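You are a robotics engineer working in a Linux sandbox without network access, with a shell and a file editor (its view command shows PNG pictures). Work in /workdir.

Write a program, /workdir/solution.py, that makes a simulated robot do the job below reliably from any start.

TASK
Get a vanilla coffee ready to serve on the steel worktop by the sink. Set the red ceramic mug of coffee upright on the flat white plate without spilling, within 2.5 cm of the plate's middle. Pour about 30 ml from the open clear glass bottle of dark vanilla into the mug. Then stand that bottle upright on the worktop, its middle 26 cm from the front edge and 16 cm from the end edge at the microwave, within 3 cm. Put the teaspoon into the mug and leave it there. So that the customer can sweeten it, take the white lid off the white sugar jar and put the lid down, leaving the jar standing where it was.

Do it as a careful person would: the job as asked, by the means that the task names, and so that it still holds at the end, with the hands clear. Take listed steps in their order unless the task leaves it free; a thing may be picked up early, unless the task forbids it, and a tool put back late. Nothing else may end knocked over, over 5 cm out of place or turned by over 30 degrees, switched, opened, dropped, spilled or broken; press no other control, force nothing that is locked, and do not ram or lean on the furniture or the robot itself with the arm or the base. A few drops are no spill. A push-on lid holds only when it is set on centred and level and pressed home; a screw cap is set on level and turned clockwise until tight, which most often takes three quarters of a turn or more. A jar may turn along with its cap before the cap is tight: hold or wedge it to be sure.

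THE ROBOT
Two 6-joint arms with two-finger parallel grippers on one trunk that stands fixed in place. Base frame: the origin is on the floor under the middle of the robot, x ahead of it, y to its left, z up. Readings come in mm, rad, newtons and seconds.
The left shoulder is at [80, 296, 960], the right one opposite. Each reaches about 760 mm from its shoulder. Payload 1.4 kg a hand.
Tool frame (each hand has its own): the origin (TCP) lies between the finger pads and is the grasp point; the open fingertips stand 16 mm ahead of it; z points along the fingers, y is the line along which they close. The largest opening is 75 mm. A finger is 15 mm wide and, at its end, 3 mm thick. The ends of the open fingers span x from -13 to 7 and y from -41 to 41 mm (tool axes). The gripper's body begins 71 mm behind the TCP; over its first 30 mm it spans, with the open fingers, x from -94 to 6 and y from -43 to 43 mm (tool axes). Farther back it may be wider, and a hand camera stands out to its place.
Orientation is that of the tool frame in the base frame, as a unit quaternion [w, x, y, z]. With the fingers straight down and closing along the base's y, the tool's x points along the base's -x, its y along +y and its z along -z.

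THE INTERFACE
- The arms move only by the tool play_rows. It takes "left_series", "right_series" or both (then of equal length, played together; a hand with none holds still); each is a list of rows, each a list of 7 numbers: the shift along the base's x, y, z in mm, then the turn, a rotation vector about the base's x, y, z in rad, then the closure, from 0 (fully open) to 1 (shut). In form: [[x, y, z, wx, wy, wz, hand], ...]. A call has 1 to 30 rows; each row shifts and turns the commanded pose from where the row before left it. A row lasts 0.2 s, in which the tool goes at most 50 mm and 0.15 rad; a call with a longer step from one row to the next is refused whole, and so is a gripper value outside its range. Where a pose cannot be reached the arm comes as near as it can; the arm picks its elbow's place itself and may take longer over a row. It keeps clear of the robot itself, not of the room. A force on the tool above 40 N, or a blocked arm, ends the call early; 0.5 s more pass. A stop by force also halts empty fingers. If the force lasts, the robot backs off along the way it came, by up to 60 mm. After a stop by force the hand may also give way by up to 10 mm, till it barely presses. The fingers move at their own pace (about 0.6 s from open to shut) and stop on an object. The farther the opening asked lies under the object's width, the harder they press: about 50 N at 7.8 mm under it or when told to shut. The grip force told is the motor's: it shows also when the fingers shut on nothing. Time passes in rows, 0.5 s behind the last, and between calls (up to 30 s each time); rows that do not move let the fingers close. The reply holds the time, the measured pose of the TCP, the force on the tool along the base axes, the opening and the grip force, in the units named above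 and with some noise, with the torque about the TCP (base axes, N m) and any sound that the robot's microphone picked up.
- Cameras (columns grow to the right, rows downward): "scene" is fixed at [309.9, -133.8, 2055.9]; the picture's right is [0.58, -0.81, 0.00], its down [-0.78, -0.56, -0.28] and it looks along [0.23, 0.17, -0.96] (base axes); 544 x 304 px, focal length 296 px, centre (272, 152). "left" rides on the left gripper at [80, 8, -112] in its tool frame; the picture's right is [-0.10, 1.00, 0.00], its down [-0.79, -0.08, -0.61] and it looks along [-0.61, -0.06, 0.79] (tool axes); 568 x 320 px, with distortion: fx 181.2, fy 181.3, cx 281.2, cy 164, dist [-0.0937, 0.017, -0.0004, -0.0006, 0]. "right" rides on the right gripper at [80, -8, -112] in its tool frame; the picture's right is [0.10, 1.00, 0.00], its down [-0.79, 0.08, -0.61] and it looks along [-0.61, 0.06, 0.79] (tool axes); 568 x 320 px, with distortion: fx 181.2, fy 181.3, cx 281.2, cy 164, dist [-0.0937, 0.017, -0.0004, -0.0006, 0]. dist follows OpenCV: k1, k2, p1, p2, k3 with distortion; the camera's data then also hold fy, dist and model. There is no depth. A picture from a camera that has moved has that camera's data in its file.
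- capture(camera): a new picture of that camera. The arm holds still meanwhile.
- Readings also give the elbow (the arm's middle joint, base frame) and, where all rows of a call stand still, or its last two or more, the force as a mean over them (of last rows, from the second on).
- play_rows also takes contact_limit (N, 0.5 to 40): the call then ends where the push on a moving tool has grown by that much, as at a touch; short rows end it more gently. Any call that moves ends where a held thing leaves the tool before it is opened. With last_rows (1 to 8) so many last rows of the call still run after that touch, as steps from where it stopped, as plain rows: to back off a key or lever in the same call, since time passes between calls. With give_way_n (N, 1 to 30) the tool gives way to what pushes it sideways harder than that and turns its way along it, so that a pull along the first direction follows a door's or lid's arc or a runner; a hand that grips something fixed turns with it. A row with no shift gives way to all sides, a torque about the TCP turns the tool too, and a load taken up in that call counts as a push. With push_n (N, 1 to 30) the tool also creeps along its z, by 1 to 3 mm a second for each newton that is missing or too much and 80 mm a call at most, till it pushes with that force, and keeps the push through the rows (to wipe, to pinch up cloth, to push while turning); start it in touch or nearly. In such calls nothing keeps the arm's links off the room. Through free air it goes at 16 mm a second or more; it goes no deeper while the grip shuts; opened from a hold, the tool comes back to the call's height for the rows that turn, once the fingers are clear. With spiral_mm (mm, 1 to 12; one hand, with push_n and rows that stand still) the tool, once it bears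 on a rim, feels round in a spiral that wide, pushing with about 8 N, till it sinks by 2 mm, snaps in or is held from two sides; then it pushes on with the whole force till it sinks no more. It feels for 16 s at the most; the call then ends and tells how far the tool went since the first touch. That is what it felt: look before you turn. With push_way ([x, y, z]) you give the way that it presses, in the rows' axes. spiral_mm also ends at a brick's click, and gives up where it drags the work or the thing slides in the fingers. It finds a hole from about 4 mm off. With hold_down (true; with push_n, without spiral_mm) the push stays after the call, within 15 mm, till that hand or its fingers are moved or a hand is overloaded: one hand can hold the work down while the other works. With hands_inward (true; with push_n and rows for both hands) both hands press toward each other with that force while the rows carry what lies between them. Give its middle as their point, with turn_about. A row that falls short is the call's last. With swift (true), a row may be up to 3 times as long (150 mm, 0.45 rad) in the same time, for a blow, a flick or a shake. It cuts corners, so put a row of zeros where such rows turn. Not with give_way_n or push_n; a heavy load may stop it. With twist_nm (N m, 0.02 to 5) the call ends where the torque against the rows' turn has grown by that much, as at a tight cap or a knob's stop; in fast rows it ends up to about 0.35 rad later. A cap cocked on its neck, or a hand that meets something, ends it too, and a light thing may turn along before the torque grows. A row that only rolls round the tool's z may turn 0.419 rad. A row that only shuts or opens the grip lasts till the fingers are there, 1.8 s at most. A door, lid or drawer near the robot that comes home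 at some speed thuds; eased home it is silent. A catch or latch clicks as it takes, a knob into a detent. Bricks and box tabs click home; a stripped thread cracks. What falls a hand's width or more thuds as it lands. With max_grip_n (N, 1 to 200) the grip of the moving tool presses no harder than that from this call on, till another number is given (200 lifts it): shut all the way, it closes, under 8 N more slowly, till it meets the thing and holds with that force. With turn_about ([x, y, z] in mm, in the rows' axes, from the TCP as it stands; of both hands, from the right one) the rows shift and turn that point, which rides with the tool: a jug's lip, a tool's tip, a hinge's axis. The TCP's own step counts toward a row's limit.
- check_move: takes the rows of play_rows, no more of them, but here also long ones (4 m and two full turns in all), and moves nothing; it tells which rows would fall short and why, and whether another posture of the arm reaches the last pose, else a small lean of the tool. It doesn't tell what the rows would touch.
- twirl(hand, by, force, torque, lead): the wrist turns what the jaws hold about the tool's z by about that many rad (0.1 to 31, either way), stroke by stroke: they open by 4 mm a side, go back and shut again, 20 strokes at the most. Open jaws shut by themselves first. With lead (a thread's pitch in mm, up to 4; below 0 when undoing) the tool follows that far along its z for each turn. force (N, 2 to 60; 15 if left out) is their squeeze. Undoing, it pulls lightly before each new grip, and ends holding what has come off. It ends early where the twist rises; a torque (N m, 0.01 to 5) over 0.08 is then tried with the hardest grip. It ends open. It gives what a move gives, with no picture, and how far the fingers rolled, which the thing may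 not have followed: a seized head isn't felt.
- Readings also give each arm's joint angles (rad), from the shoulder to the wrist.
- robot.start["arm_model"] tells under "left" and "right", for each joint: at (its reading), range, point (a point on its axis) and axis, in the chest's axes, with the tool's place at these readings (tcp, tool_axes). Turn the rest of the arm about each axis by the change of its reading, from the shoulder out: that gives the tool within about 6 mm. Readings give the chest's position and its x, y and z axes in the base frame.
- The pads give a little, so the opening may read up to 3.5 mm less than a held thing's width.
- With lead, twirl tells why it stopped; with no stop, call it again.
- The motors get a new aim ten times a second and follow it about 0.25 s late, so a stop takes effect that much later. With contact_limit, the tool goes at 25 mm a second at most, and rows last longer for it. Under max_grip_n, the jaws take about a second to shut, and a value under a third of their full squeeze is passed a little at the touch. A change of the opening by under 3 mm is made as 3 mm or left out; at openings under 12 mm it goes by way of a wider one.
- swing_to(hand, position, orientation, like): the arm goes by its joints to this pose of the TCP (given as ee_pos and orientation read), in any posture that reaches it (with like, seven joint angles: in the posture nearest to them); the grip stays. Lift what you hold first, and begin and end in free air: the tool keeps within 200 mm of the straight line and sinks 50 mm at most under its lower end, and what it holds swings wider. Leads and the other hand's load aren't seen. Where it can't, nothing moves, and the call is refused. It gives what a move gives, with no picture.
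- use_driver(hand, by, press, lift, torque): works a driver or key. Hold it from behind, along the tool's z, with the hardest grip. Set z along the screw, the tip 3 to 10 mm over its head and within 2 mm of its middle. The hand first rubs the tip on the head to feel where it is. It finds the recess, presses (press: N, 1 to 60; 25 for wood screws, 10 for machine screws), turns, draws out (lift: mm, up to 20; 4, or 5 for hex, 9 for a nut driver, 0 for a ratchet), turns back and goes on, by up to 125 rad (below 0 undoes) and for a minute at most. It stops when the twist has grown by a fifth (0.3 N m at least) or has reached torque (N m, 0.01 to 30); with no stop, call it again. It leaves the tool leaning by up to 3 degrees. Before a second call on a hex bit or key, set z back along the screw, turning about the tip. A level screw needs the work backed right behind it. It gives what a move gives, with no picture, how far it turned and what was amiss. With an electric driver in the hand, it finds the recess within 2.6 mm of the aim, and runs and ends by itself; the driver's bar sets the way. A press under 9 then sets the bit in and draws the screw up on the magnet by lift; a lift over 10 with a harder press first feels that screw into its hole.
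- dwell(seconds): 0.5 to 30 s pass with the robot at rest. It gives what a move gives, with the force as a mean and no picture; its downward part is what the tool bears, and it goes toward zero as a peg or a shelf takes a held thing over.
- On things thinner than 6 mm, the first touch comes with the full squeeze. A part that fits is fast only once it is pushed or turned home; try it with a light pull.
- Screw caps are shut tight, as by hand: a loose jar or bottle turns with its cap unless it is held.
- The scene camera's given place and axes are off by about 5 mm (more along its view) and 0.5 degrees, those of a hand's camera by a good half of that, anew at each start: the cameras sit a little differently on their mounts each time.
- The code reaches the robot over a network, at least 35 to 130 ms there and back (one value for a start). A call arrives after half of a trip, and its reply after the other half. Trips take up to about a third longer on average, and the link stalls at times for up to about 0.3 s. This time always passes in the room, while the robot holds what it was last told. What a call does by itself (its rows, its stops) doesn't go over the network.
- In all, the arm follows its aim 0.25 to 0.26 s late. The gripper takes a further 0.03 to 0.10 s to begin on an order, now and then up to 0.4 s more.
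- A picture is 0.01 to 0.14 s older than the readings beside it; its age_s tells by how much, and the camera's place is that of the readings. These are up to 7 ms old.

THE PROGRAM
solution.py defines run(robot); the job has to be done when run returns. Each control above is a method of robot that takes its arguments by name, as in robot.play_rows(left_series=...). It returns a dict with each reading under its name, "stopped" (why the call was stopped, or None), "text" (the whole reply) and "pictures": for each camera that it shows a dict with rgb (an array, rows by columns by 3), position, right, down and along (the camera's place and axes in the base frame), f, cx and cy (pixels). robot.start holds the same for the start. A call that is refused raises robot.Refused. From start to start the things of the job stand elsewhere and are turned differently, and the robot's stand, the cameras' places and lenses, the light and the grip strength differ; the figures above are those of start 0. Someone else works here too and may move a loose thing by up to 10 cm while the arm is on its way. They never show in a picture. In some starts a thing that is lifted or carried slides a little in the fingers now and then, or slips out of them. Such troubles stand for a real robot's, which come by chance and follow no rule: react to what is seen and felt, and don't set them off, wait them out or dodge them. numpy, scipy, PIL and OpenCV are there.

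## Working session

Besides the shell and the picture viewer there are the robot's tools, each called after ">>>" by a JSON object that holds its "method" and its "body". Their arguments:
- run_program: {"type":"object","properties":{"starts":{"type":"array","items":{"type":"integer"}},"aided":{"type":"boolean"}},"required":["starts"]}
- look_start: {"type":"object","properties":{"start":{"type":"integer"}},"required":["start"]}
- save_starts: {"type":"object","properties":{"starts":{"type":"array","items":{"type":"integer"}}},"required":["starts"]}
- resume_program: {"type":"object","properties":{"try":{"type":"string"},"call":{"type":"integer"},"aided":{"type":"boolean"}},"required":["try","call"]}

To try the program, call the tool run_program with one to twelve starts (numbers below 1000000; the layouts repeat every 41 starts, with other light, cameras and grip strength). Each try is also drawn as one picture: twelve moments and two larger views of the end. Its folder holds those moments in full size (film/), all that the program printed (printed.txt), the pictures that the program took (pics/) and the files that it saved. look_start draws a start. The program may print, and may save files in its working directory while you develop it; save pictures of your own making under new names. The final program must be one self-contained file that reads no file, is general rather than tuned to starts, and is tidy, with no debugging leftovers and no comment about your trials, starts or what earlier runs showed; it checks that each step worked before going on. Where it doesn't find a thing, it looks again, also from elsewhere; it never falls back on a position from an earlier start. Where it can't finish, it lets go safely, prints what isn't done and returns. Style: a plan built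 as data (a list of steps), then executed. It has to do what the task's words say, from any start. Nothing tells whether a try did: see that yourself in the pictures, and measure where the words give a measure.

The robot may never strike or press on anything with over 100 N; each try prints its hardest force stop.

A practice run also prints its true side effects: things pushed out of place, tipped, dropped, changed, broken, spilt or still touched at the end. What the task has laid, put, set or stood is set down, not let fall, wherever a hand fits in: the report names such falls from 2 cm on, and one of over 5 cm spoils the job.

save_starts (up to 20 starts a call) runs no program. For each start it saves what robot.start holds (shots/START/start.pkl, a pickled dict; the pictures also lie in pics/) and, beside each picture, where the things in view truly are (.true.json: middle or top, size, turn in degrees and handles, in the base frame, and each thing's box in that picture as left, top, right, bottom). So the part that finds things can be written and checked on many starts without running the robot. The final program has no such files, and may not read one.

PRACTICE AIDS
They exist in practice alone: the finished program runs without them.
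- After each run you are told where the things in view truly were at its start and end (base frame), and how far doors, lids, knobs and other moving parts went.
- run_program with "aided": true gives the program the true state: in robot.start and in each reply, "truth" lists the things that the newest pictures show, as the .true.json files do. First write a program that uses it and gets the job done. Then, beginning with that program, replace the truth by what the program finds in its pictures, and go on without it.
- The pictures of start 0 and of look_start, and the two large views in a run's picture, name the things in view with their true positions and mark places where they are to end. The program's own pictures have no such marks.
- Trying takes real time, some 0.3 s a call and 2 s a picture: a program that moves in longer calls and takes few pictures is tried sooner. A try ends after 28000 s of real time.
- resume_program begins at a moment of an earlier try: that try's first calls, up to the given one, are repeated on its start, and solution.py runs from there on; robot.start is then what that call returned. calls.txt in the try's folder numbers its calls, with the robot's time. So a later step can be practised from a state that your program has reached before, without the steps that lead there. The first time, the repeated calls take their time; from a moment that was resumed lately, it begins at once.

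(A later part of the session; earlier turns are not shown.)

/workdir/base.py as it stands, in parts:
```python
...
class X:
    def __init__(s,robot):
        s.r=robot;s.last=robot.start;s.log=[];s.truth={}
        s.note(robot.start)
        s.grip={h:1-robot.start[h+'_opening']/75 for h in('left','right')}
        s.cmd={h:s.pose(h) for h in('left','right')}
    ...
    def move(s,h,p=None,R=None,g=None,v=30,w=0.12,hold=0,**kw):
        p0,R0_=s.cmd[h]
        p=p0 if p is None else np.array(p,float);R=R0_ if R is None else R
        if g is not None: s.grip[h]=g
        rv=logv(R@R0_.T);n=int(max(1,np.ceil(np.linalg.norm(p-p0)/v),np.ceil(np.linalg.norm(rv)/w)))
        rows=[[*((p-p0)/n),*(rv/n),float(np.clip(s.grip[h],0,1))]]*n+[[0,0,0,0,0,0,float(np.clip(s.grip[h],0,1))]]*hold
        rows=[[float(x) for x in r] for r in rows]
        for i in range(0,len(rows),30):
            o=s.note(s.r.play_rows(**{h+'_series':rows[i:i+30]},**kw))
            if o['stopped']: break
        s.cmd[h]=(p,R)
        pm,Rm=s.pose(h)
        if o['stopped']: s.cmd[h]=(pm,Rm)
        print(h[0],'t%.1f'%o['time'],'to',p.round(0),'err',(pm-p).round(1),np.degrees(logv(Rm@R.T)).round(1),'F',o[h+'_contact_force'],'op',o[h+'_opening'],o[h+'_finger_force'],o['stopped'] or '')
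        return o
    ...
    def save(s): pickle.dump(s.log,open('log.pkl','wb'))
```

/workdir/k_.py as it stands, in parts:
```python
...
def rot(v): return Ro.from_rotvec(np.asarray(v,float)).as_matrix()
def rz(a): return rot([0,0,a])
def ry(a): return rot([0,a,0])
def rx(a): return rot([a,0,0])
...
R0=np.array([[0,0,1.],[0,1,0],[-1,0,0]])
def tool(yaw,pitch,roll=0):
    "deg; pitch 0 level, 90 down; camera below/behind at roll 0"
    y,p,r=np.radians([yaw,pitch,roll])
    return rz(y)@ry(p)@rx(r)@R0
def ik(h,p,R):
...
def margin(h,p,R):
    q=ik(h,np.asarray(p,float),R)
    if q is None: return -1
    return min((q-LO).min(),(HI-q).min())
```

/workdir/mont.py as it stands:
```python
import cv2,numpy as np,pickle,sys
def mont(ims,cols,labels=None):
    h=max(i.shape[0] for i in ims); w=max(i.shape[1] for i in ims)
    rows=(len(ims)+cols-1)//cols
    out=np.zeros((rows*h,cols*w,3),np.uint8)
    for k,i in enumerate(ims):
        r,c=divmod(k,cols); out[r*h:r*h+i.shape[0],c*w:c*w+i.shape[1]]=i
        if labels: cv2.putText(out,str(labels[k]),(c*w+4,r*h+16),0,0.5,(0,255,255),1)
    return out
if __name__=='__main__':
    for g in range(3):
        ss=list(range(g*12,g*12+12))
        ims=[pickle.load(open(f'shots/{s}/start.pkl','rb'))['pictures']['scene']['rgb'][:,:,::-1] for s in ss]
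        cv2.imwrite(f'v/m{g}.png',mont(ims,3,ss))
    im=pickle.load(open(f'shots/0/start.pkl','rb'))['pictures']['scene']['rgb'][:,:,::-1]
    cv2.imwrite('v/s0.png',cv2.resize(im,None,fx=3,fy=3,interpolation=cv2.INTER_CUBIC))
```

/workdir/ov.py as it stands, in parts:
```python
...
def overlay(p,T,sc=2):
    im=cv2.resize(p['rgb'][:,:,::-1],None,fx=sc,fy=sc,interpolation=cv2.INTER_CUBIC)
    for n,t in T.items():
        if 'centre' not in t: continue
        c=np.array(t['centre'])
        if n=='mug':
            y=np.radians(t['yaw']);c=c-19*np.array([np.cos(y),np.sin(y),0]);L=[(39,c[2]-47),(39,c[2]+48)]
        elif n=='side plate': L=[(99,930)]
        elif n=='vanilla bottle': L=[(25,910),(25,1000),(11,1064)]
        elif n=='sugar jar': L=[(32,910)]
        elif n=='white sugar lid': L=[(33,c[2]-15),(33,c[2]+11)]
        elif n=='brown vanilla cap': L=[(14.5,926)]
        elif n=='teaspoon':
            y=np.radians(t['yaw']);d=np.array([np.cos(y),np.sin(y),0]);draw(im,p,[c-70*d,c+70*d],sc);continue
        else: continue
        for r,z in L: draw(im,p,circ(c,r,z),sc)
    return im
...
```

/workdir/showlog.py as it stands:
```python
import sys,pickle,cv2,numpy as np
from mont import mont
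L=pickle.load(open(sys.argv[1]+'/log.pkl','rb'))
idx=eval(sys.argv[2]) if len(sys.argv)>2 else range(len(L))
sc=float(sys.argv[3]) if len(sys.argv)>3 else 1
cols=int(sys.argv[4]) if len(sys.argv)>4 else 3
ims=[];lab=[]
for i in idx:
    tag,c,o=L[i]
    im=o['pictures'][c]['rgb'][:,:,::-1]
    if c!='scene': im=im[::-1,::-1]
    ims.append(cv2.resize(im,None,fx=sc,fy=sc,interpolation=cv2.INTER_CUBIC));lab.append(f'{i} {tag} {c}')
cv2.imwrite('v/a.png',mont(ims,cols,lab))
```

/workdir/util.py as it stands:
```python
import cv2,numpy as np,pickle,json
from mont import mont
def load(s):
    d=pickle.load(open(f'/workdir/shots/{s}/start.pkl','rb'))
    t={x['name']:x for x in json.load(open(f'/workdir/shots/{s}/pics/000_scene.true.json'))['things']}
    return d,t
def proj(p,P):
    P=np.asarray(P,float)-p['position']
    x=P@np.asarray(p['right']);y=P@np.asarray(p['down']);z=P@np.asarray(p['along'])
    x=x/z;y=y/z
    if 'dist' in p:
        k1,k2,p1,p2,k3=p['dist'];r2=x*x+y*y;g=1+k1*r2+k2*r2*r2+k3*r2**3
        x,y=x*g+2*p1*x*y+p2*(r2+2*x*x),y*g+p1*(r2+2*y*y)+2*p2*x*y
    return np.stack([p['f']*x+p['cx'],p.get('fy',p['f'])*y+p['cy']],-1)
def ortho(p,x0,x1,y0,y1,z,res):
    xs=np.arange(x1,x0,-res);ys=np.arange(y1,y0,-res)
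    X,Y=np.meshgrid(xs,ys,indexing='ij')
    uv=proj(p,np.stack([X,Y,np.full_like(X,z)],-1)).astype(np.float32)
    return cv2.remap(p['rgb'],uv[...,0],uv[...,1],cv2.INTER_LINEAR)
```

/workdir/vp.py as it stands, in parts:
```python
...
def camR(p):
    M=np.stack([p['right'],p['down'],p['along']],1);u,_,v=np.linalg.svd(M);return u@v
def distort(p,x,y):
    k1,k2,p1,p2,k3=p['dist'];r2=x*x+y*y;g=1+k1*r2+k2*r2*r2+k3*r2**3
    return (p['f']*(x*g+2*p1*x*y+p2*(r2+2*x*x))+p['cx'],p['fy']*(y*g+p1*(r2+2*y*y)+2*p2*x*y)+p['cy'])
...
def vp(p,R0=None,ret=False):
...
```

View /workdir/v/a.png

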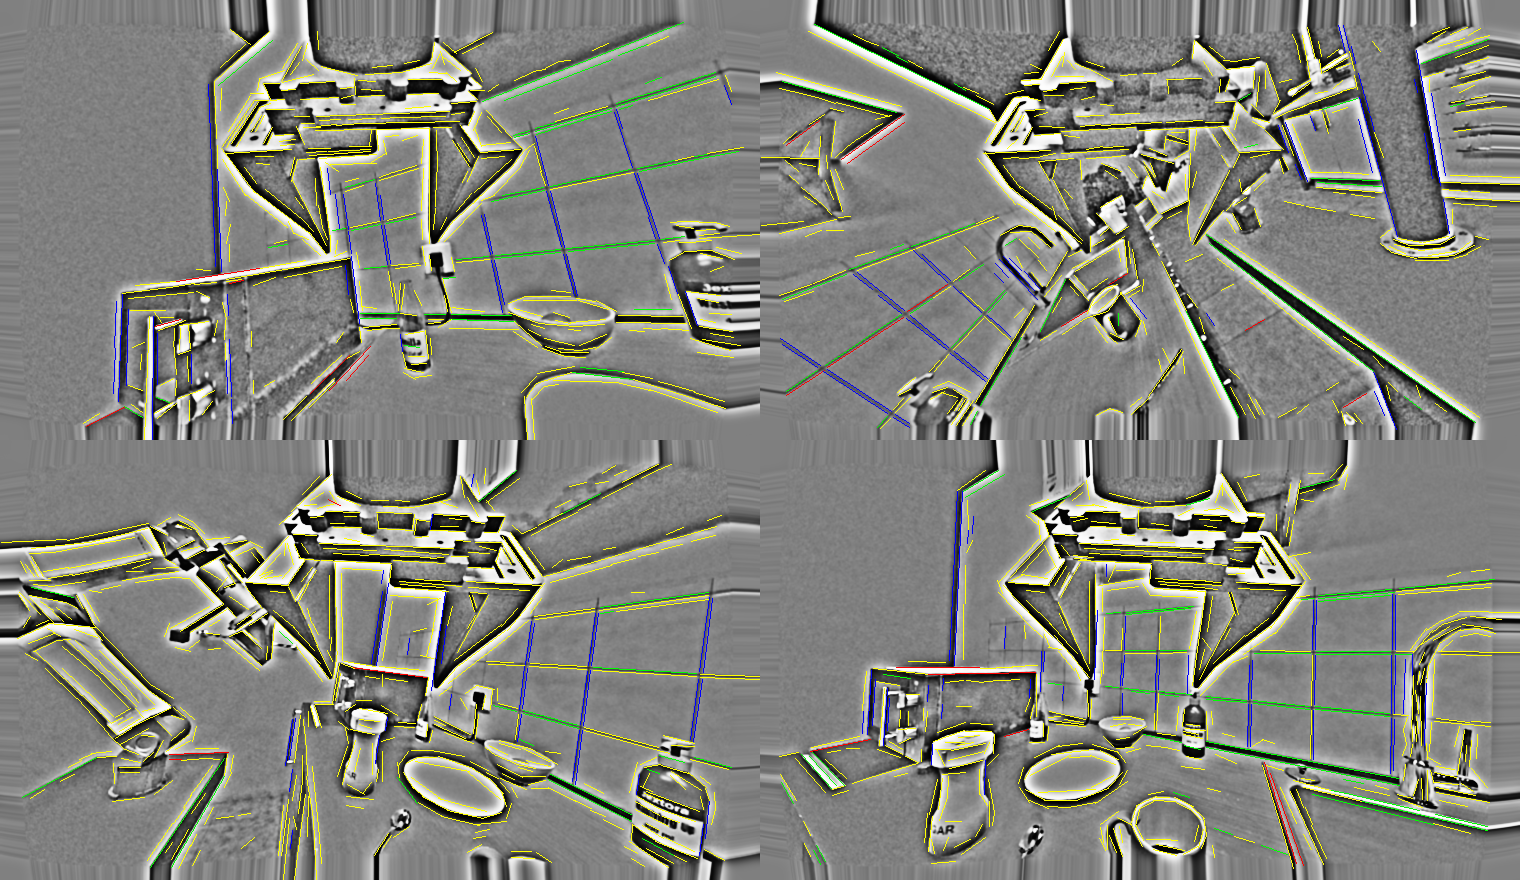

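```bash
cd /workdir; cat > fit1.py <<'E'
from vp import *
from scipy.optimize import least_squares
np.set_printoptions(precision=2,suppress=True,linewidth=200)
def qof(h,st):
    j=st[h+'_joint angles'];s=1 if h=='left' else -1
    return np.array([-s*j[0],j[1],j[3],j[4],s*(j[5]-np.pi/2),-s*j[6]])
def fk(h,q,full=False):
    p=np.array([60,300 if h=='left' else -300,960.]);R=rz(q[0]);O=[p];A=[R[:,2]]
    p=p+R@[20,0,0];O.append(p);A.append(R[:,1]);R=R@ry(q[1])
    p=p+R@[0,0,264];O.append(p);A.append(R[:,1]);R=R@ry(q[2]-np.pi/2)
    p=p+R@[245,0,60];O.append(p);A.append(R[:,1]);R=R@ry(q[3])
    p=p+R@[74,0,0];O.append(p);A.append(R[:,2]);R=R@rz(q[4]);O.append(p);A.append(R[:,0]);R=R@rx(q[5])@R0
    p=p+R@[44,0,166.3]
    return (p,R,np.array(O),np.array(A)) if full else (p,R)
def quat_R(q): return Ro.from_quat([q[1],q[2],q[3],q[0]]).as_matrix()
def logv(R): return Ro.from_matrix(R).as_rotvec()
if __name__=='__main__':
  for run in ('runs/006_start0','runs/006_start31'):
    L=pickle.load(open(run+'/log.pkl','rb'))
    for h in('left','right'):
        D=[]
        for tag,c,o in L:
            if c!=h: continue
            p=o['pictures'][c];st=o['state'];q=qof(h,st);pf,Rf=fk(h,q)
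            Rm=quat_R(st[h+'_orientation']);pm=np.array(st[h+'_ee_pos'])
            D.append((q,Rm.T@camR(p),vp(p),Rm,pf-pm,np.degrees(logv(Rf@Rm.T)),Rm.T@(p['position']-pm)))
        print(run,h,'fk err',np.abs([d[4] for d in D]).max(0),np.abs([d[5] for d in D]).max(0),'cam',np.mean([d[6] for d in D],0),np.std([d[6] for d in D],0))
        def res(x):
            return np.concatenate([np.degrees(logv(d[2]@(fk(h,d[0]+np.radians([x[0],0,0,x[1],x[2],x[3]]))[1]@rot(np.radians(x[4:7]))@d[1]).T)) for d in D]+[x[4:7]*0.5])
        r=least_squares(res,np.zeros(7),loss='soft_l1',f_scale=0.3)
        print(r.x,'rms',np.sqrt((r.fun[:-3].reshape(-1,3)**2).mean(0)))
        if run.endswith('t0'): print(r.fun[:-3].reshape(-1,3).T)
E
python3 fit1.py
```

```text
runs/006_start0 left fk err [0.32 0.5  0.6 ] [0.12 0.12 0.15] cam [  80.09    7.89 -111.88] [0.19 0.25 0.16]
[-0.31 -1.64  2.79  3.3   0.23 -0.29 -0.  ] rms [0.11 1.   0.22]
[[-0.09  0.01  0.16 -0.07 -0.01  0.11 -0.04 -0.06 -0.05  0.05 -0.14  0.12 -0.02  0.24 -0.09  0.26  0.12 -0.02 -0.01  0.02  0.13  0.05]
 [ 0.1  -0.31  0.93 -0.16 -0.21 -0.04 -0.38  0.05 -0.02  0.27 -0.08  0.08  0.17 -0.34  0.42  0.13 -0.27 -0.39  3.93 -0.13  2.19 -0.41]
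 [-0.33 -0.32 -0.02  0.02  0.19 -0.09 -0.14  0.27  0.07 -0.2   0.25 -0.35  0.15  0.19  0.05  0.15  0.18 -0.16  0.28 -0.39  0.17 -0.25]]
runs/006_start0 right fk err [0.5  0.54 0.76] [0.13 0.19 0.11] cam [  79.33   -8.65 -111.77] [0.46 0.42 0.38]
[-0.04  0.4  -1.39 -3.6  -0.13  0.17 -0.  ] rms [0.2  0.38 0.18]
[[ 0.14 -0.15 -0.12  0.11  0.43  0.14 -0.32 -0.02 -0.18  0.15 -0.1  -0.07 -0.14  0.06  0.38 -0.02 -0.21 -0.11  0.24  0.15 -0.37  0.12]
 [ 0.17 -0.02 -0.05 -0.12  0.24  0.05 -0.1  -0.06 -0.18  0.02  0.05 -0.08 -0.25  0.1  -1.7   0.17 -0.03 -0.02 -0.23 -0.03 -0.12 -0.14]
 [ 0.01 -0.1  -0.07  0.33  0.21  0.01  0.2   0.06 -0.21  0.02 -0.1   0.06 -0.07  0.13 -0.01 -0.44 -0.09  0.1  -0.17 -0.11 -0.07  0.43]]
runs/006_start31 left fk err [0.47 0.5  0.68] [0.17 0.18 0.12] cam [  79.81    8.23 -111.7 ] [0.28 0.2  0.23]
[-0.29 -2.69  0.81 -3.55  0.09 -0.02  0.  ] rms [0.26 0.4  0.3 ]
runs/006_start31 right fk err [0.45 0.51 0.72] [0.09 0.14 0.16] cam [  79.66   -8.35 -112.83] [0.41 0.31 0.32]
[ 0.3   1.34 -1.16 -0.28  0.19  0.03 -0.  ] rms [0.24 0.16 0.21]
```

```bash
cd /workdir; cat > wall.py <<'E'
from util import *
# wall orthophoto from the scene camera, median over starts that see it
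ims=[]
for s in range(60):
    d,t=load(s);c=t['brown vanilla cap']['centre'];p=d['pictures']['scene']
    if p['position'][0]-c[0]>-80: continue
    ys=np.arange(500,-1300,-1.25);zs=np.arange(1500,880,-1.25);Z,Y=np.meshgrid(zs,ys,indexing='ij')
    uv=proj(p,np.stack([np.full_like(Y,c[0]+480),Y+c[1]+70,Z],-1)).astype(np.float32)
    ims.append(cv2.remap(p['rgb'],uv[...,0],uv[...,1],cv2.INTER_LINEAR))
print(len(ims))
from fit1 import *
L=pickle.load(open('runs/006_start0/log.pkl','rb'));out=[]
for i in (26,28,44):
    tag,c,o=L[i];p=dict(o['pictures'][c]);R=vp(p);p['right'],p['down'],p['along']=R.T
    st=o['state'];q=qof(c,st);pt,Rt=fk(c,q+np.radians([0,0,0,.4,-1.39,-3.6]));p['position']=pt+Rt@[79.33,-8.65,-111.77]
    uv=proj(p,np.stack([np.full_like(Y,980),Y+500,Z],-1)).astype(np.float32)
    out.append(cv2.remap(p['rgb'],uv[...,0],uv[...,1],cv2.INTER_LINEAR)[:,:,::-1].copy())
for m in out:
  for z in range(900,1501,100):
    r=int((1500-z)/1.25);cv2.line(m,(0,r),(15,r),(0,255,255));cv2.putText(m,str(z),(16,r+4),0,.4,(0,255,255))
  for y in range(-1300,501,100):
    c=int((500-y)/1.25);cv2.line(m,(c,0),(c,15),(0,255,255));cv2.putText(m,str(y),(c-10,28),0,.4,(0,255,255))
cv2.imwrite('v/a.png',mont(out[1:],1))
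E
python3 wall.py
```

```text
9
```

View /workdir/v/a.png

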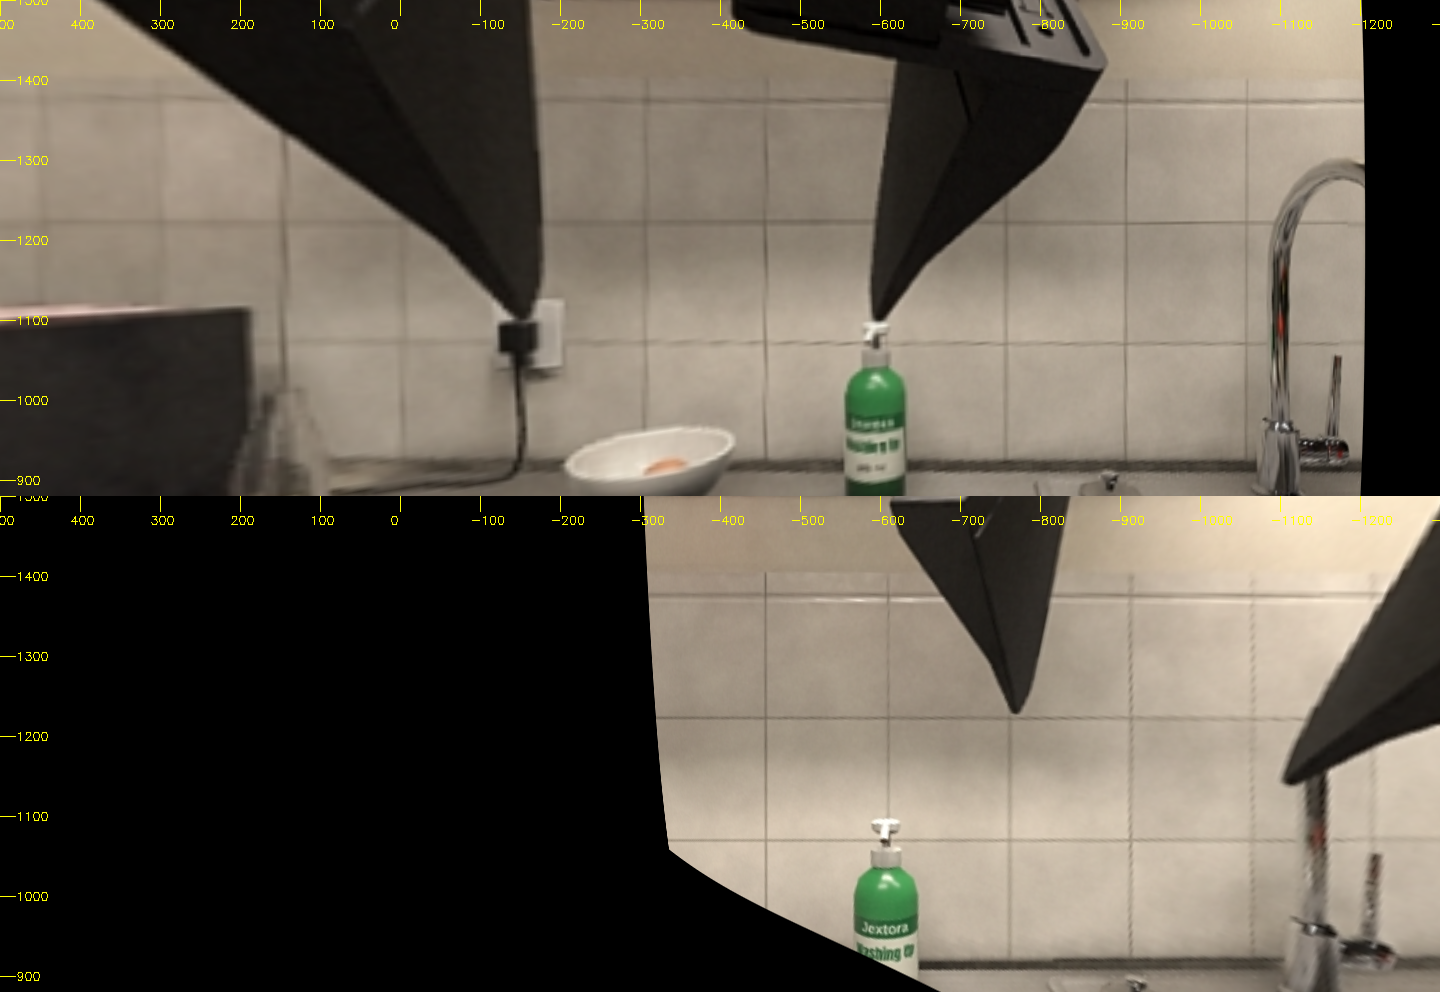

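```bash
cd /workdir; cat > loc.py <<'E'
from fit1 import *
from scipy.ndimage import map_coordinates
def pr(p,C,R,P):
    X=(P-C)@R;z=np.maximum(X[...,2],1e-3);x=X[...,0]/z;y=X[...,1]/z
    u,v=distort(p,x,y);bad=(X[...,2]<20)|(x*x+y*y>5)
    return np.stack([np.where(bad,-99,u),v],-1)
def grid(g,ye):
    xw,y0,z0,ty,tz=g;P=[];D=[]
    for k in range(-1,13):
        for z in np.arange(945,1360,12.):
            if abs((z-z0+tz/2)%tz-tz/2)>12: P.append([xw,ye+y0-k*ty,z]);D.append([0,0,1])
    for k in range(2):
        for y in np.arange(300,-1800,-12.):
            if abs((y-y0+ty/2)%ty-ty/2)>12: P.append([xw,ye+y,z0+k*tz]);D.append([0,1,0])
    return np.array(P),np.array(D,float)
def meas(p,C,R,P,D,rng=5):
    g=cv2.GaussianBlur(p['rgb'].astype(np.float32).mean(2),(0,0),0.6);h,w=g.shape
    uv=pr(p,C,R,P);t=pr(p,C,R,P+D*4)-pr(p,C,R,P-D*4);t/=np.linalg.norm(t,axis=1)[:,None]+1e-9;n=t[:,::-1]*[1,-1]
    ok=(uv[:,0]>10)&(uv[:,0]<w-10)&(uv[:,1]>10)&(uv[:,1]<h-10)
    s=np.arange(-rng-2,rng+2.01,0.25)
    pro=sum(map_coordinates(g,[(uv[:,None,1]+n[:,None,1]*s+t[:,None,1]*a),(uv[:,None,0]+n[:,None,0]*s+t[:,None,0]*a)],order=3 ,mode='nearest') for a in(-1.5,0,1.5))/3
    r=np.minimum(pro[:,:-16],pro[:,16:])*0+ (pro[:,:-16]+pro[:,16:])/2-pro[:,8:-8];k=r[:,1:-1].argmax(1)+1;i=np.arange(len(k))
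    a,b,c=r[i,k-1],r[i,k],r[i,k+1];off=s[8:-8][k]+0.25*np.clip(0.5*(a-c)/(a-2*b+c-1e-9),-1,1)
    m=pro.mean(1);ok&=(b/m>0.025)&(b/m<0.3)&(m>70)&(pro.std(1)/m<0.08)
    return ok,uv+n*off[:,None],n
def locate(p,C,R,g,ye):
    P,D=grid(g,ye)
    for rng in(7,4,2):
        ok,uv,n=meas(p,C,R,P,D,rng)
        f=lambda x:np.r_[((pr(p,C+x[:3],rot(x[3:]/500)@R,P[ok])-uv[ok])*n[ok]).sum(1),x[:3]/100,x[3:]/100]
        r=least_squares(f,np.zeros(6),loss='cauchy',f_scale=0.15*rng)
        C=C+r.x[:3];R=rot(r.x[3:]/500)@R
    cov=np.linalg.inv(r.jac.T@r.jac)*0.15**2
    return C,R,ok.sum(),np.median(np.abs(r.fun[:-6])),cov
OFF={('runs/006_start0','left'):[-.31,0,0,-1.64,2.79,3.3],('runs/006_start0','right'):[0,0,0,.4,-1.39,-3.6],('runs/006_start31','left'):[-.29,0,0,-2.69,.81,-3.55],('runs/006_start31','right'):[.3,0,0,1.34,-1.16,-.28]}
if __name__=='__main__':
    out={}
    for (run,h),off in OFF.items():
        L=pickle.load(open(run+'/log.pkl','rb'));ye=500 if run.endswith('t0') else 600;D=[]
        for tag,c,o in L:
            if c!=h: continue
            p=o['pictures'][c];st=o['state'];q=qof(h,st);pt,Rt=fk(h,q+np.radians(off))
            Rm=quat_R(st[h+'_orientation']);cam=np.array([80,8 if h=='left' else -8,-112.])
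            C0=pt+Rt@cam;R0_=Rt@Rm.T@camR(p)
            C,R,n,e,cov=locate(p,C0,R0_,[975,-5,1072,150,150],ye)
            D.append((q,Rm.T@camR(p),C,R,cov,n,st))
            if h=='right' and ye==500: print(C-C0,np.degrees(logv(R@R0_.T)),n,'%.2f'%e,np.sqrt(np.diag(cov))[:3])
        out[run,h]=D
    pickle.dump(out,open('loc.pkl','wb'))
E
time python3 loc.py
```

```text
[-2.24  4.48 -0.81] [ 0.13  0.17 -0.16] 521 0.16 [0.09 0.16 0.45]
[-12.04  -3.99  -6.57] [-0.08 -0.2  -0.79] 166 0.10 [1.71 0.31 0.83]
[ 1.46 -4.52 -6.98] [-0.21 -0.31  0.39] 204 0.12 [0.65 0.66 1.  ]
[3.98 5.51 2.22] [ 0.09 -0.11  0.1 ] 283 0.10 [0.18 0.22 0.63]
[-2.14  3.61 -0.67] [0.47 0.28 0.06] 437 0.13 [0.08 0.14 0.36]
[-2.45  1.56  0.41] [0.08 0.21 0.06] 349 0.12 [0.13 0.3  0.64]
[-0.57  2.4  -1.19] [-0.33 -0.    0.31] 419 0.16 [0.11 0.25 0.65]
[-0.5   4.98  1.89] [ 0.02 -0.06  0.17] 574 0.17 [0.1  0.14 0.52]
[-3.15  0.99  0.22] [-0.22 -0.02 -0.12] 292 0.14 [0.28 0.42 0.94]
[-1.28 -1.56 -0.85] [0.16 0.02 0.1 ] 283 0.12 [0.45 0.31 0.76]
[-5.17  1.31 -3.98] [-0.07 -0.27 -0.12] 323 0.14 [0.22 0.35 0.9 ]
[-4.68  4.35  2.23] [-0.05  0.14 -0.09] 302 0.14 [0.22 0.48 0.95]
[-4.02  2.66  0.25] [-0.11  0.09  0.01] 350 0.14 [0.17 0.37 0.88]
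[-0.   -2.79 -5.31] [-0.04 -0.1   0.33] 243 0.11 [0.61 0.43 0.79]
[-2.17  0.23 -0.56] [0.13 0.22 0.17] 292 0.13 [0.39 0.27 0.77]
[-1.9   0.6  -1.38] [-0.03  0.15  0.04] 270 0.13 [0.25 0.28 0.59]
[-1.89  6.24  0.38] [-0.18  0.2  -0.13] 485 0.18 [0.1  0.19 0.53]
[ 2.72 -7.55 -5.11] [-0.19 -0.42  0.53] 199 0.09 [0.67 0.7  0.94]
[-3.48  3.68  1.42] [0.26 0.04 0.03] 403 0.10 [0.11 0.24 0.61]
[1.33 4.58 0.98] [ 0.22  0.15 -0.13] 469 0.18 [0.07 0.12 0.36]
[ 0.3  -5.05 -5.69] [-0.39 -0.29  0.47] 232 0.10 [0.47 0.55 1.24]
[3.24 6.2  2.57] [0.2  0.15 0.27] 366 0.12 [0.12 0.12 0.45]/workdir/loc.py:22: RuntimeWarning: invalid value encountered in multiply
  r=np.minimum(pro[:,:-16],pro[:,16:])*0+ (pro[:,:-16]+pro[:,16:])/2-pro[:,8:-8];k=r[:,1:-1].argmax(1)+1;i=np.arange(len(k))
numpy/_core/_methods.py:190: RuntimeWarning: invalid value encountered in subtract
  x = asanyarray(arr - arrmean)

real	0m11.293s
user	0m11.126s
sys	0m0.356s
```

```bash
cd /workdir; cat > fit2.py <<'E'
from loc import *
out=pickle.load(open('loc.pkl','rb'));keys=list(out)
def tau(h,q):
    p,R,O,A=fk(h,q,True)
    pts=[(O[1]+O[2])/2,(O[2]+O[3])/2,O[4],p+R@[-44,0,-100]];ms=[1.2,1.0,0.7,0.7];first=[1,2,3,5]
    return np.array([sum(np.cross(c-O[j],[0,0,-9.81*m/1000])@A[j] for c,m,f in zip(pts,ms,first) if j<=f) for j in range(6)])
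TA={k:[tau(k[1],d[0]) for d in out[k]] for k in keys}
def res(x,ret=False):
    g=x[:4];comp=x[4:10];r=[];E=[]
    for a,k in enumerate(keys):
        y=x[10+12*a:22+12*a];h=k[1];ye=500 if k[0].endswith('t0') else 600
        for d,t in zip(out[k],TA[k]):
            q,Rc,C,R,cov,n,st=d
            if n<150: continue
            o=np.array([975,ye-5,1072.]);C=o+g[:3]+(C-o)*(1+g[3]/100)
            pt,Rt=fk(h,q+np.radians(y[:6]+comp*t));Cm=pt+Rt@(np.array([80,8 if h=='left' else -8,-112.])+y[6:9]);Rm=Rt@rot(np.radians(y[9:12]))@Rc
            e=np.r_[C-Cm,logv(R@Rm.T)*500];E.append(np.r_[e[:3],np.degrees(e[3:]/500)])
            r.append(np.linalg.solve(np.linalg.cholesky(cov*4+np.diag([1,1,1,1,1,1.])),e))
        r.append(y[:6]/3);r.append(y[6:9]/2);r.append(y[9:]/0.25)
    r.append(comp/0.5)
    return np.array(E) if ret else np.concatenate(r)
r=least_squares(res,np.zeros(58),loss='soft_l1')
print('grid',r.x[:4],'comp',r.x[4:10].round(3))
for a,k in enumerate(keys): print(k,r.x[10+12*a:22+12*a])
E=res(r.x,True);print(np.sqrt((E**2).mean(0)),np.median(np.abs(E),0)*1.48)
print(np.mean(TA[keys[0]],0),np.std(TA[keys[0]],0))
E
time python3 fit2.py
```

```text
grid [ 4.5   8.96 -6.53  0.36] comp [-0.    0.05  0.1   0.07 -0.08 -0.  ]
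('runs/006_start0', 'left') [-0.86 -0.49  0.1  -2.    2.8   3.04 -0.18  1.02 -2.58 -0.05 -0.37 -0.02]
('runs/006_start0', 'right') [ 0.52  0.22 -0.   -0.66 -1.71 -3.22  2.52  6.08  0.58  0.08  0.11 -0.09]
('runs/006_start31', 'left') [-0.2  -1.7   1.18 -3.04  0.63 -3.37  3.49  3.46 -3.69  0.13 -0.16 -0.07]
('runs/006_start31', 'right') [ 0.08  0.43 -0.55  0.48 -1.11 -0.34  3.12  1.9  -0.78  0.1   0.08 -0.05]
[3.05 2.12 3.08 0.19 0.23 0.21] [1.35 1.86 2.25 0.17 0.16 0.21]
[ 0.    4.89  5.21  1.14 -0.03  0.  ] [0.   2.   0.45 0.13 0.09 0.  ]
real	0m18.145s
user	0m20.176s
sys	0m0.076s
```

```bash
cd /workdir; cat > prof.py <<'E'
from loc import *
L=pickle.load(open('runs/005_start0/log.pkl','rb'))
def pose(i):
    tag,h,o=L[i];p=o['pictures'][h];R=vp(p);C=np.array(p['position'])
    Rc=camR(p);tcp=C+Rc@np.array([0,0,138.]);C=tcp+R@Rc.T@(C-tcp)
    C,R,n,e,cov=locate(p,C,R,[975+4.5,-5+9,1072-6.5,150.5,150.5],500);print(i,n,e,C-p['position']);return p,C,R
def view(i,c,w=(-60,60),d=None,H=165):
    p,C,R=pose(i);a=np.array([c[0]-C[0],c[1]-C[1],0]);a/=np.linalg.norm(a);s=np.array([a[1],-a[0],0]) if d is None else np.array(d)
    U,Z=np.meshgrid(np.arange(w[0],w[1],.25),np.arange(H,-20,-.25))
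    uv=pr(p,C,R,np.array([c[0],c[1],910])+U[...,None]*s+Z[...,None]*[0,0,1]).astype(np.float32)
    im=cv2.remap(p['rgb'],uv[...,0],uv[...,1],cv2.INTER_CUBIC)[:,:,::-1];im=(255*(im/255.)**0.7).astype(np.uint8).copy()
    for z in range(0,H,10):
        for u in range(w[0],w[1],10): cv2.circle(im,(int((u-w[0])*4),int((H-z)*4)),1,(0,255,0) if u else (0,255,255),-1)
        cv2.putText(im,str(z),(0,int((H-z)*4)+4),0,.35,(0,255,255))
    return im
cv2.imwrite('v/a.png',np.hstack([view(4,(494,-142),(-90,50),d=[0,-1,0]),view(8,(445,156),(-50,50)),view(10,(742,365),(-40,40)),view(9,(742,365),(-40,40))]))
E
python3 prof.py 2>/dev/null
```

```text
4 319 0.11930996414706065 [ 0.98  1.38 -5.6 ]
8 351 0.14398620088063344 [4.66 6.75 0.99]
10 237 0.13684226531500734 [0.9  5.27 1.22]
9 285 0.14199607991471738 [0.17 6.23 2.53]
```

View /workdir/v/a.png

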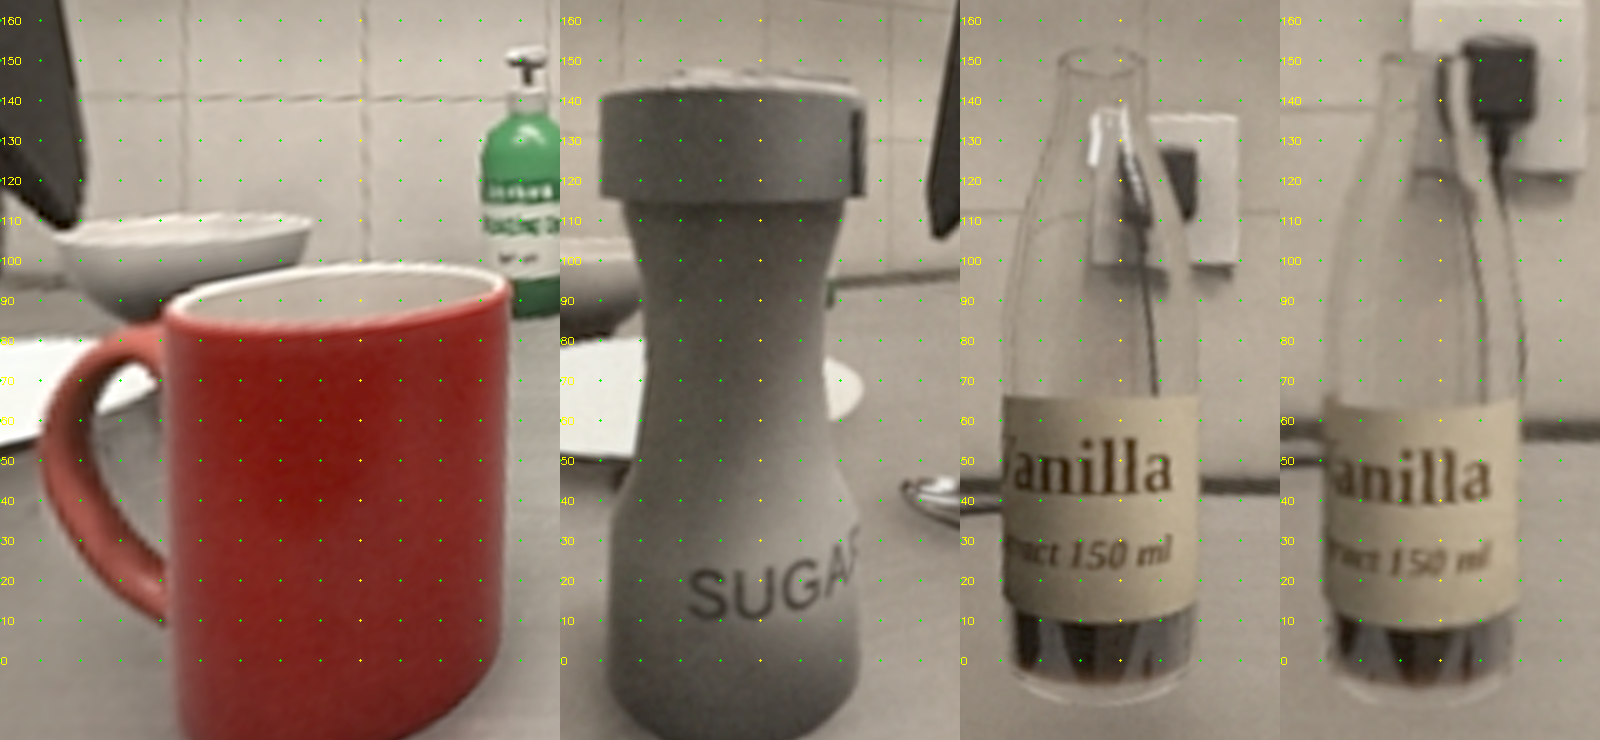

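```bash
cd /workdir; cat > base2.py <<'E'
def fk(h,q):
    p=np.array([60,300 if h=='left' else -300,960.]);R=rz(q[0])
    p=p+R@[20,0,0];R=R@ry(q[1]);p=p+R@[0,0,264];R=R@ry(q[2]-np.pi/2)
    p=p+R@[245,0,60];R=R@ry(q[3]);p=p+R@[74,0,0];R=R@rz(q[4])@rx(q[5])@R0
    return p+R@[44,0,166.3],R
OFF={'left':np.radians([-.86,-.49,.1,-2,2.8,3.04]),'right':np.radians([.52,.22,0,-.66,-1.71,-3.22])}
B=np.array([0,-4,3.])
class Y(X):
    def true(s,h):
        p,R=fk(h,ik(h,*s.pose(h))+OFF[h]);return p+B,R
    def go(s,h,p=None,R=None,fix=0,**kw):
        if p is None: p=s.want[h][0]
        if R is None: R=s.want[h][1]
        p=np.array(p,float);s.want=getattr(s,'want',{});s.want[h]=(p,R)
        q=ik(h,p-B,R)
        pc,Rc=fk(h,q-OFF[h]);o=s.move(h,pc,Rc,**kw)
        for _ in range(fix):
            e=p-s.true(h)[0]
            if np.abs(e).max()>1.5: o=s.move(h,s.cmd[h][0]+e,hold=1)
        return o
    def tr(s,*n):
        print('  T',[(k[:9],s.truth[k]['centre'],s.truth[k]['yaw'],s.truth[k]['tilt']) for k in n])
    def cap(s,c,tag=''):
        o=X.cap(s,c,tag);o['state']={k:v for k,v in s.last.items() if k not in('pictures','truth')};return o
E
sed -i "s/print(h\[0\],'t%.1f'%o\['time'\],'to'/s.loud and print(h[0],'t%.1f'%o['time'],'to'/; s/s.r=robot;s.last/s.loud=0;s.r=robot;s.last/" base.py
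cat > e3.py <<'E'
def run(robot):
    x=Y(robot);T=x.truth
    x.go('left',[250,250,1060],tool(-10,40));x.go('right',[250,-300,1100],tool(0,45))
    j=np.array(T['white sugar lid']['centre'])
    R=tool(-20,30);a=R[:,2]*[1,1,0]
    x.go('left',j-a*70,R,fix=1);x.cap('left','pre')
    x.loud=1
    x.go('left',j,R,v=15,fix=1);x.cap('left','at')
    o=x.go('left',g=1,hold=5);x.cap('left','shut');x.tr('white sugar lid','sugar jar')
    o=x.go('left',j+[0,0,12],v=3,hold=2);x.cap('left','up');x.tr('white sugar lid','sugar jar')
    o=x.go('left',j+[0,0,35],v=3,hold=2);x.cap('left','up');x.tr('white sugar lid','sugar jar')
    x.save()
E
cat k_.py base.py base2.py e3.py > solution.py
```

```text
(no output)
```

>>> {"method": "run_program", "body": {"starts": [0], "aided": true}}

```text
start 0: the program ran to its end; ended at 16 s after 14 calls; force stops 0; side effects: sugar jar was pushed out of place; sugar jar/cap is still touched; picture: runs/007_start0/film.png
truly, at the start (base frame, mm): mug middle [494.0, -123.0, 957.0], turned 90.0 degrees; side plate middle [637.0, 115.0, 920.0], turned -99.0 degrees; vanilla bottle middle [742.0, 365.0, 987.0], turned -108.0 degrees; left back counter worktop top [662.0, 123.0, 910.0], turned -90.0 degrees; teaspoon middle [444.0, 26.0, 917.0], turned 35.0 degrees; sugar jar middle [445.0, 156.0, 978.0], turned -84.0 degrees; white sugar lid middle [445.0, 156.0, 1044.0], turned -84.0 degrees; brown vanilla cap middle [500.0, 430.0, 918.0], turned 90.0 degrees; back counter cupboard door middle [401.0, 178.0, 515.0], turned to 0.0 degrees (shut 0.0, open 94.0)
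truly, at the end (base frame, mm): mug middle [494.0, -123.0, 957.0], turned 90.0 degrees; side plate middle [637.0, 115.0, 920.0], turned -99.0 degrees; vanilla bottle middle [742.0, 365.0, 987.0], turned -108.0 degrees; left back counter worktop top [662.0, 123.0, 910.0], turned -90.0 degrees; teaspoon middle [444.0, 26.0, 917.0], turned 35.0 degrees; sugar jar middle [435.0, 158.0, 997.0], turned -84.0 degrees; white sugar lid middle [437.0, 156.0, 1064.0], turned -84.0 degrees; brown vanilla cap middle [500.0, 430.0, 918.0], turned 90.0 degrees; egg middle [833.0, 117.0, 938.0], turned 142.0 degrees; cereal bowl middle [854.0, 120.0, 944.0], turned 90.0 degrees
truly, parts that move: back counter cupboard door turns from 0 (shut) to 94 (open) degrees: 0 at the start, 0 to 0 on the way, 0 at the end
l t8.3 to [ 439.  158. 1032.] err [-5.3  1.  -3.8] [0.2 1.  0.3] F [-3.2, 0.6, 0.3] op 75.0 0.0 
l t9.3 to [ 444.  157. 1036.] err [-2.6 -0.3 -1.9] [0.  0.3 0. ] F [-2.6, -0.5, 0.0] op 75.0 0.0 
l t11.2 to [ 439.  158. 1032.] err [ 2.4 -1.4  2.5] [-0.2 -0.4 -0. ] F [3.4, -1.4, 2.9] op 66.2 50.0 
  T [('white sug', [444.0, 154.0, 1045.0], -84.0, 1), ('sugar jar', [444.0, 154.0, 978.0], -84.0, 1)]
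l t13.2 to [ 439.  158. 1044.] err [-2.2  0.3 -8.7] [ 0.3  1.2 -0.1] F [-1.1, -0.1, -3.0] op 66.2 50.1 
  T [('white sug', [439.0, 155.0, 1045.0], -84.0, 1), ('sugar jar', [439.0, 157.0, 978.0], -84.0, 1)]
l t15.9 to [ 439.  157. 1067.] err [ -5.1   1.6 -13. ] [0.6 2.1 0.1] F [-2.2, 0.8, -4.2] op 66.2 49.9 
  T [('white sug', [437.0, 156.0, 1064.0], -84.0, 2), ('sugar jar', [435.0, 158.0, 997.0], -84.0, 2)]
```

```bash
cd /workdir; cat > e4.py <<'E'
def run(robot):
    x=Y(robot);T=x.truth
    x.go('left',[250,250,1060],tool(-10,40));x.go('right',[250,-300,1100],tool(0,45))
    j=np.array(T['white sugar lid']['centre'])
    R=tool(65,20);a=R[:,2]*[1,1,0];w=j*[1,1,0]+[0,0,992]
    x.go('right',w-a*100+[0,0,60],R);x.go('right',w-a*70,R,fix=1);x.cap('right','pre')
    x.go('right',w,R,v=15,fix=1);x.cap('right','at');x.cap('left','other')
    x.loud=1
    x.go('right',g=1,hold=5)
    R=tool(-35,30);a=R[:,2]*[1,1,0]
    x.loud=0
    x.go('left',j-a*90,R,fix=1);x.cap('left','pre')
    x.go('left',j,R,v=15,fix=1);x.cap('left','at');x.cap('scene','at')
    x.loud=1
    o=x.go('left',g=1,hold=5);x.cap('left','shut');x.tr('white sugar lid','sugar jar')
    for dz in(15,40,70):
        o=x.go('left',j+[0,0,dz],v=3,hold=2);x.cap('left','up');x.tr('white sugar lid','sugar jar');print(o['right_contact_force'],o.get('sound'),[l for l in o['text'].split('\n') if not l.startswith(('left_','right_','chest','time'))])
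    x.cap('right','up')
    x.save()
E
cat k_.py base.py base2.py e4.py > solution.py
```

```text
(no output)
```

>>> {"method": "run_program", "body": {"starts": [0], "aided": true}}

```text
start 0: the program ran to its end; ended at 30 s after 27 calls; force stops 0; side effects: sugar jar/cap is still touched; picture: runs/008_start0/film.png
truly, at the start (base frame, mm): mug middle [494.0, -123.0, 957.0], turned 90.0 degrees; side plate middle [637.0, 115.0, 920.0], turned -99.0 degrees; vanilla bottle middle [742.0, 365.0, 987.0], turned -108.0 degrees; left back counter worktop top [662.0, 123.0, 910.0], turned -90.0 degrees; teaspoon middle [444.0, 26.0, 917.0], turned 35.0 degrees; sugar jar middle [445.0, 156.0, 978.0], turned -84.0 degrees; white sugar lid middle [445.0, 156.0, 1044.0], turned -84.0 degrees; brown vanilla cap middle [500.0, 430.0, 918.0], turned 90.0 degrees; back counter cupboard door middle [401.0, 178.0, 515.0], turned to 0.0 degrees (shut 0.0, open 94.0)
truly, at the end (base frame, mm): mug middle [494.0, -123.0, 957.0], turned 90.0 degrees; side plate middle [637.0, 115.0, 920.0], turned -99.0 degrees; vanilla bottle middle [742.0, 365.0, 987.0], turned -108.0 degrees; left back counter worktop top [662.0, 123.0, 910.0], turned -90.0 degrees; teaspoon middle [444.0, 26.0, 917.0], turned 35.0 degrees; sugar jar middle [450.0, 153.0, 978.0], turned -84.0 degrees; white sugar lid middle [450.0, 153.0, 1045.0], turned -84.0 degrees; brown vanilla cap middle [500.0, 430.0, 918.0], turned 90.0 degrees; egg middle [833.0, 117.0, 938.0], turned 142.0 degrees; cereal bowl middle [854.0, 120.0, 944.0], turned 90.0 degrees; egg middle [874.0, 122.0, 938.0], turned -38.0 degrees
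truly, parts that move: back counter cupboard door turns from 0 (shut) to 94 (open) degrees: 0 at the start, 0 to 0 on the way, 0 at the end
r t14.2 to [441. 159. 990.] err [ 0.4 -1.2 -1.1] [-0.  -0.3  0.1] F [-1.4, -0.8, -0.6] op 60.6 50.2 
l t21.3 to [ 437.  158. 1034.] err [-13.8  -2.9  -5.8] [-0.2  3.6 -1.2] F [-3.7, 1.0, 3.4] op 0.0 32.8 
  T [('white sug', [481.0, 128.0, 1045.0], -91.0, 2), ('sugar jar', [483.0, 127.0, 978.0], -91.0, 2)]
l t23.5 to [ 438.  158. 1049.] err [-18.9   0.4 -19.5] [ 0.5  5.5 -0.6] F [-7.3, 0.9, -2.5] op 0.0 33.0 
  T [('white sug', [477.0, 132.0, 1045.0], -91.0, 2), ('sugar jar', [479.0, 131.0, 978.0], -91.0, 2)]
[2.3, -4.6, 0.0] None ["left joints allow a turn about the tool's z of: [1.92, -2.269]"]
l t26.4 to [ 438.  158. 1074.] err [-24.1   5.5 -33.6] [ 1.8  8.3 -0. ] F [-7.8, 2.6, -4.4] op 0.0 33.6 
  T [('white sug', [472.0, 137.0, 1047.0], -89.0, 0), ('sugar jar', [472.0, 137.0, 981.0], -89.0, 0)]
[2.9, -4.6, -0.6] None ["left joints allow a turn about the tool's z of: [1.92, -2.269]"]
l t29.4 to [ 438.  158. 1104.] err [-0.7  0.7  0.3] [ 0.  -0.3  0.1] F [-2.6, 1.0, -2.7] op 0.0 33.3 
  T [('white sug', [450.0, 153.0, 1045.0], -84.0, 0), ('sugar jar', [450.0, 153.0, 978.0], -84.0, 0)]
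[-1.6, -1.0, -1.2] None ["left joints allow a turn about the tool's z of: [1.92, -2.269]"]
```

```bash
cd /workdir; python3 showlog.py runs/008_start0 "[0,1,2,3,4,5]" 1 3
```

```text
(no output)
```

View /workdir/v/a.png

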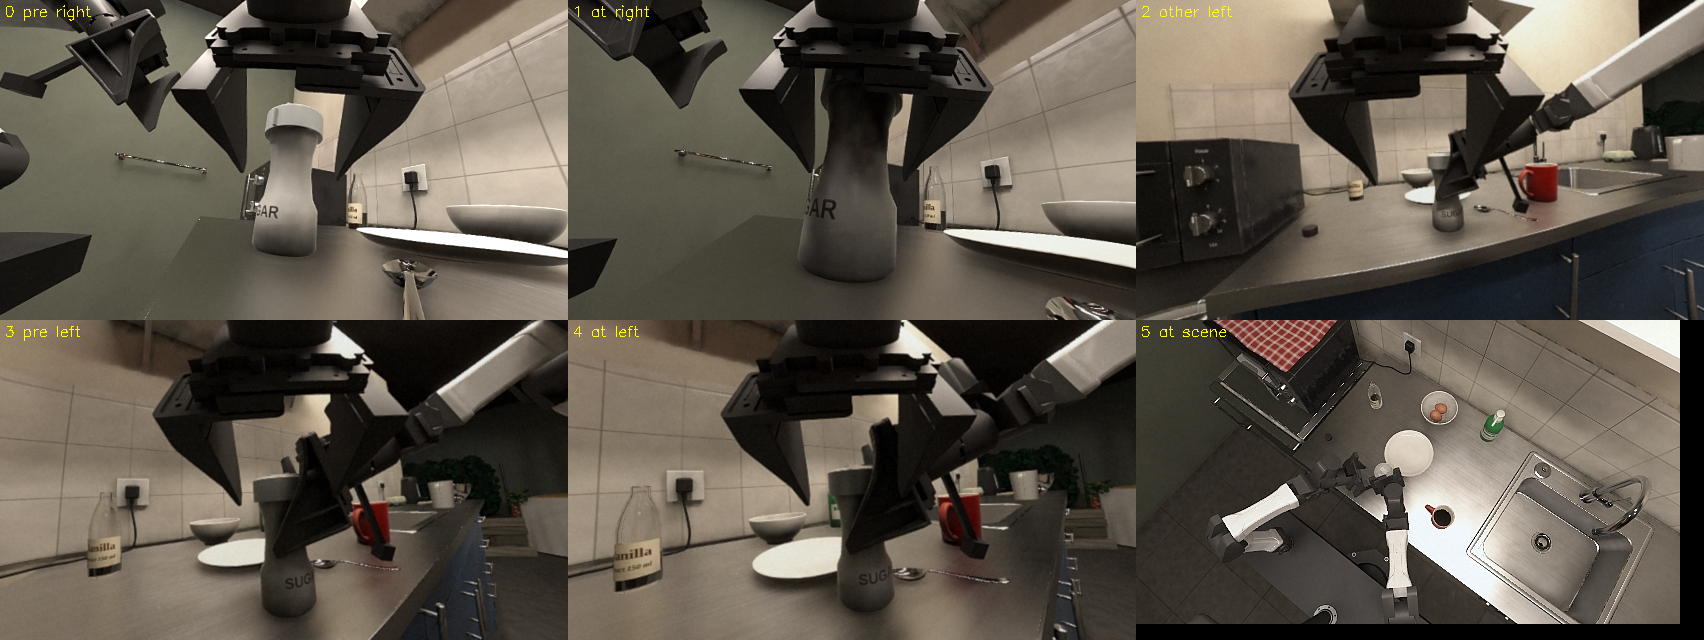

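```bash
cd /workdir; cat > e5.py <<'E'
def run(robot):
    x=Y(robot);T=x.truth
    x.go('left',[250,250,1100],tool(-10,40));x.go('right',[250,-300,1100],tool(0,45))
    x.go('right',[400,-60,1250],tool(75,15))
    for tag,p,R,g in(('side',[450,150,1190],tool(0,0),0),('sidec',[450,150,1190],tool(0,0),1),('below',[450,180,1170],tool(0,0,-90),0),('belowc',[450,180,1170],tool(0,0,-90),1),('above',[450,180,1170],tool(0,0,90),0),('front',[420,100,1170],tool(-90,0),0),('frontc',[420,100,1170],tool(-90,0),1),('obl',[420,100,1170],tool(-50,20),0)):
        print(tag,margin('left',p,R));x.go('left',p,R,g=g,hold=4);o=x.cap('right',tag);o['tl']=x.true('left');o['tr']=x.true('right')
    x.save()
E
cat k_.py base.py base2.py e5.py > solution.py
```

```text
(no output)
```

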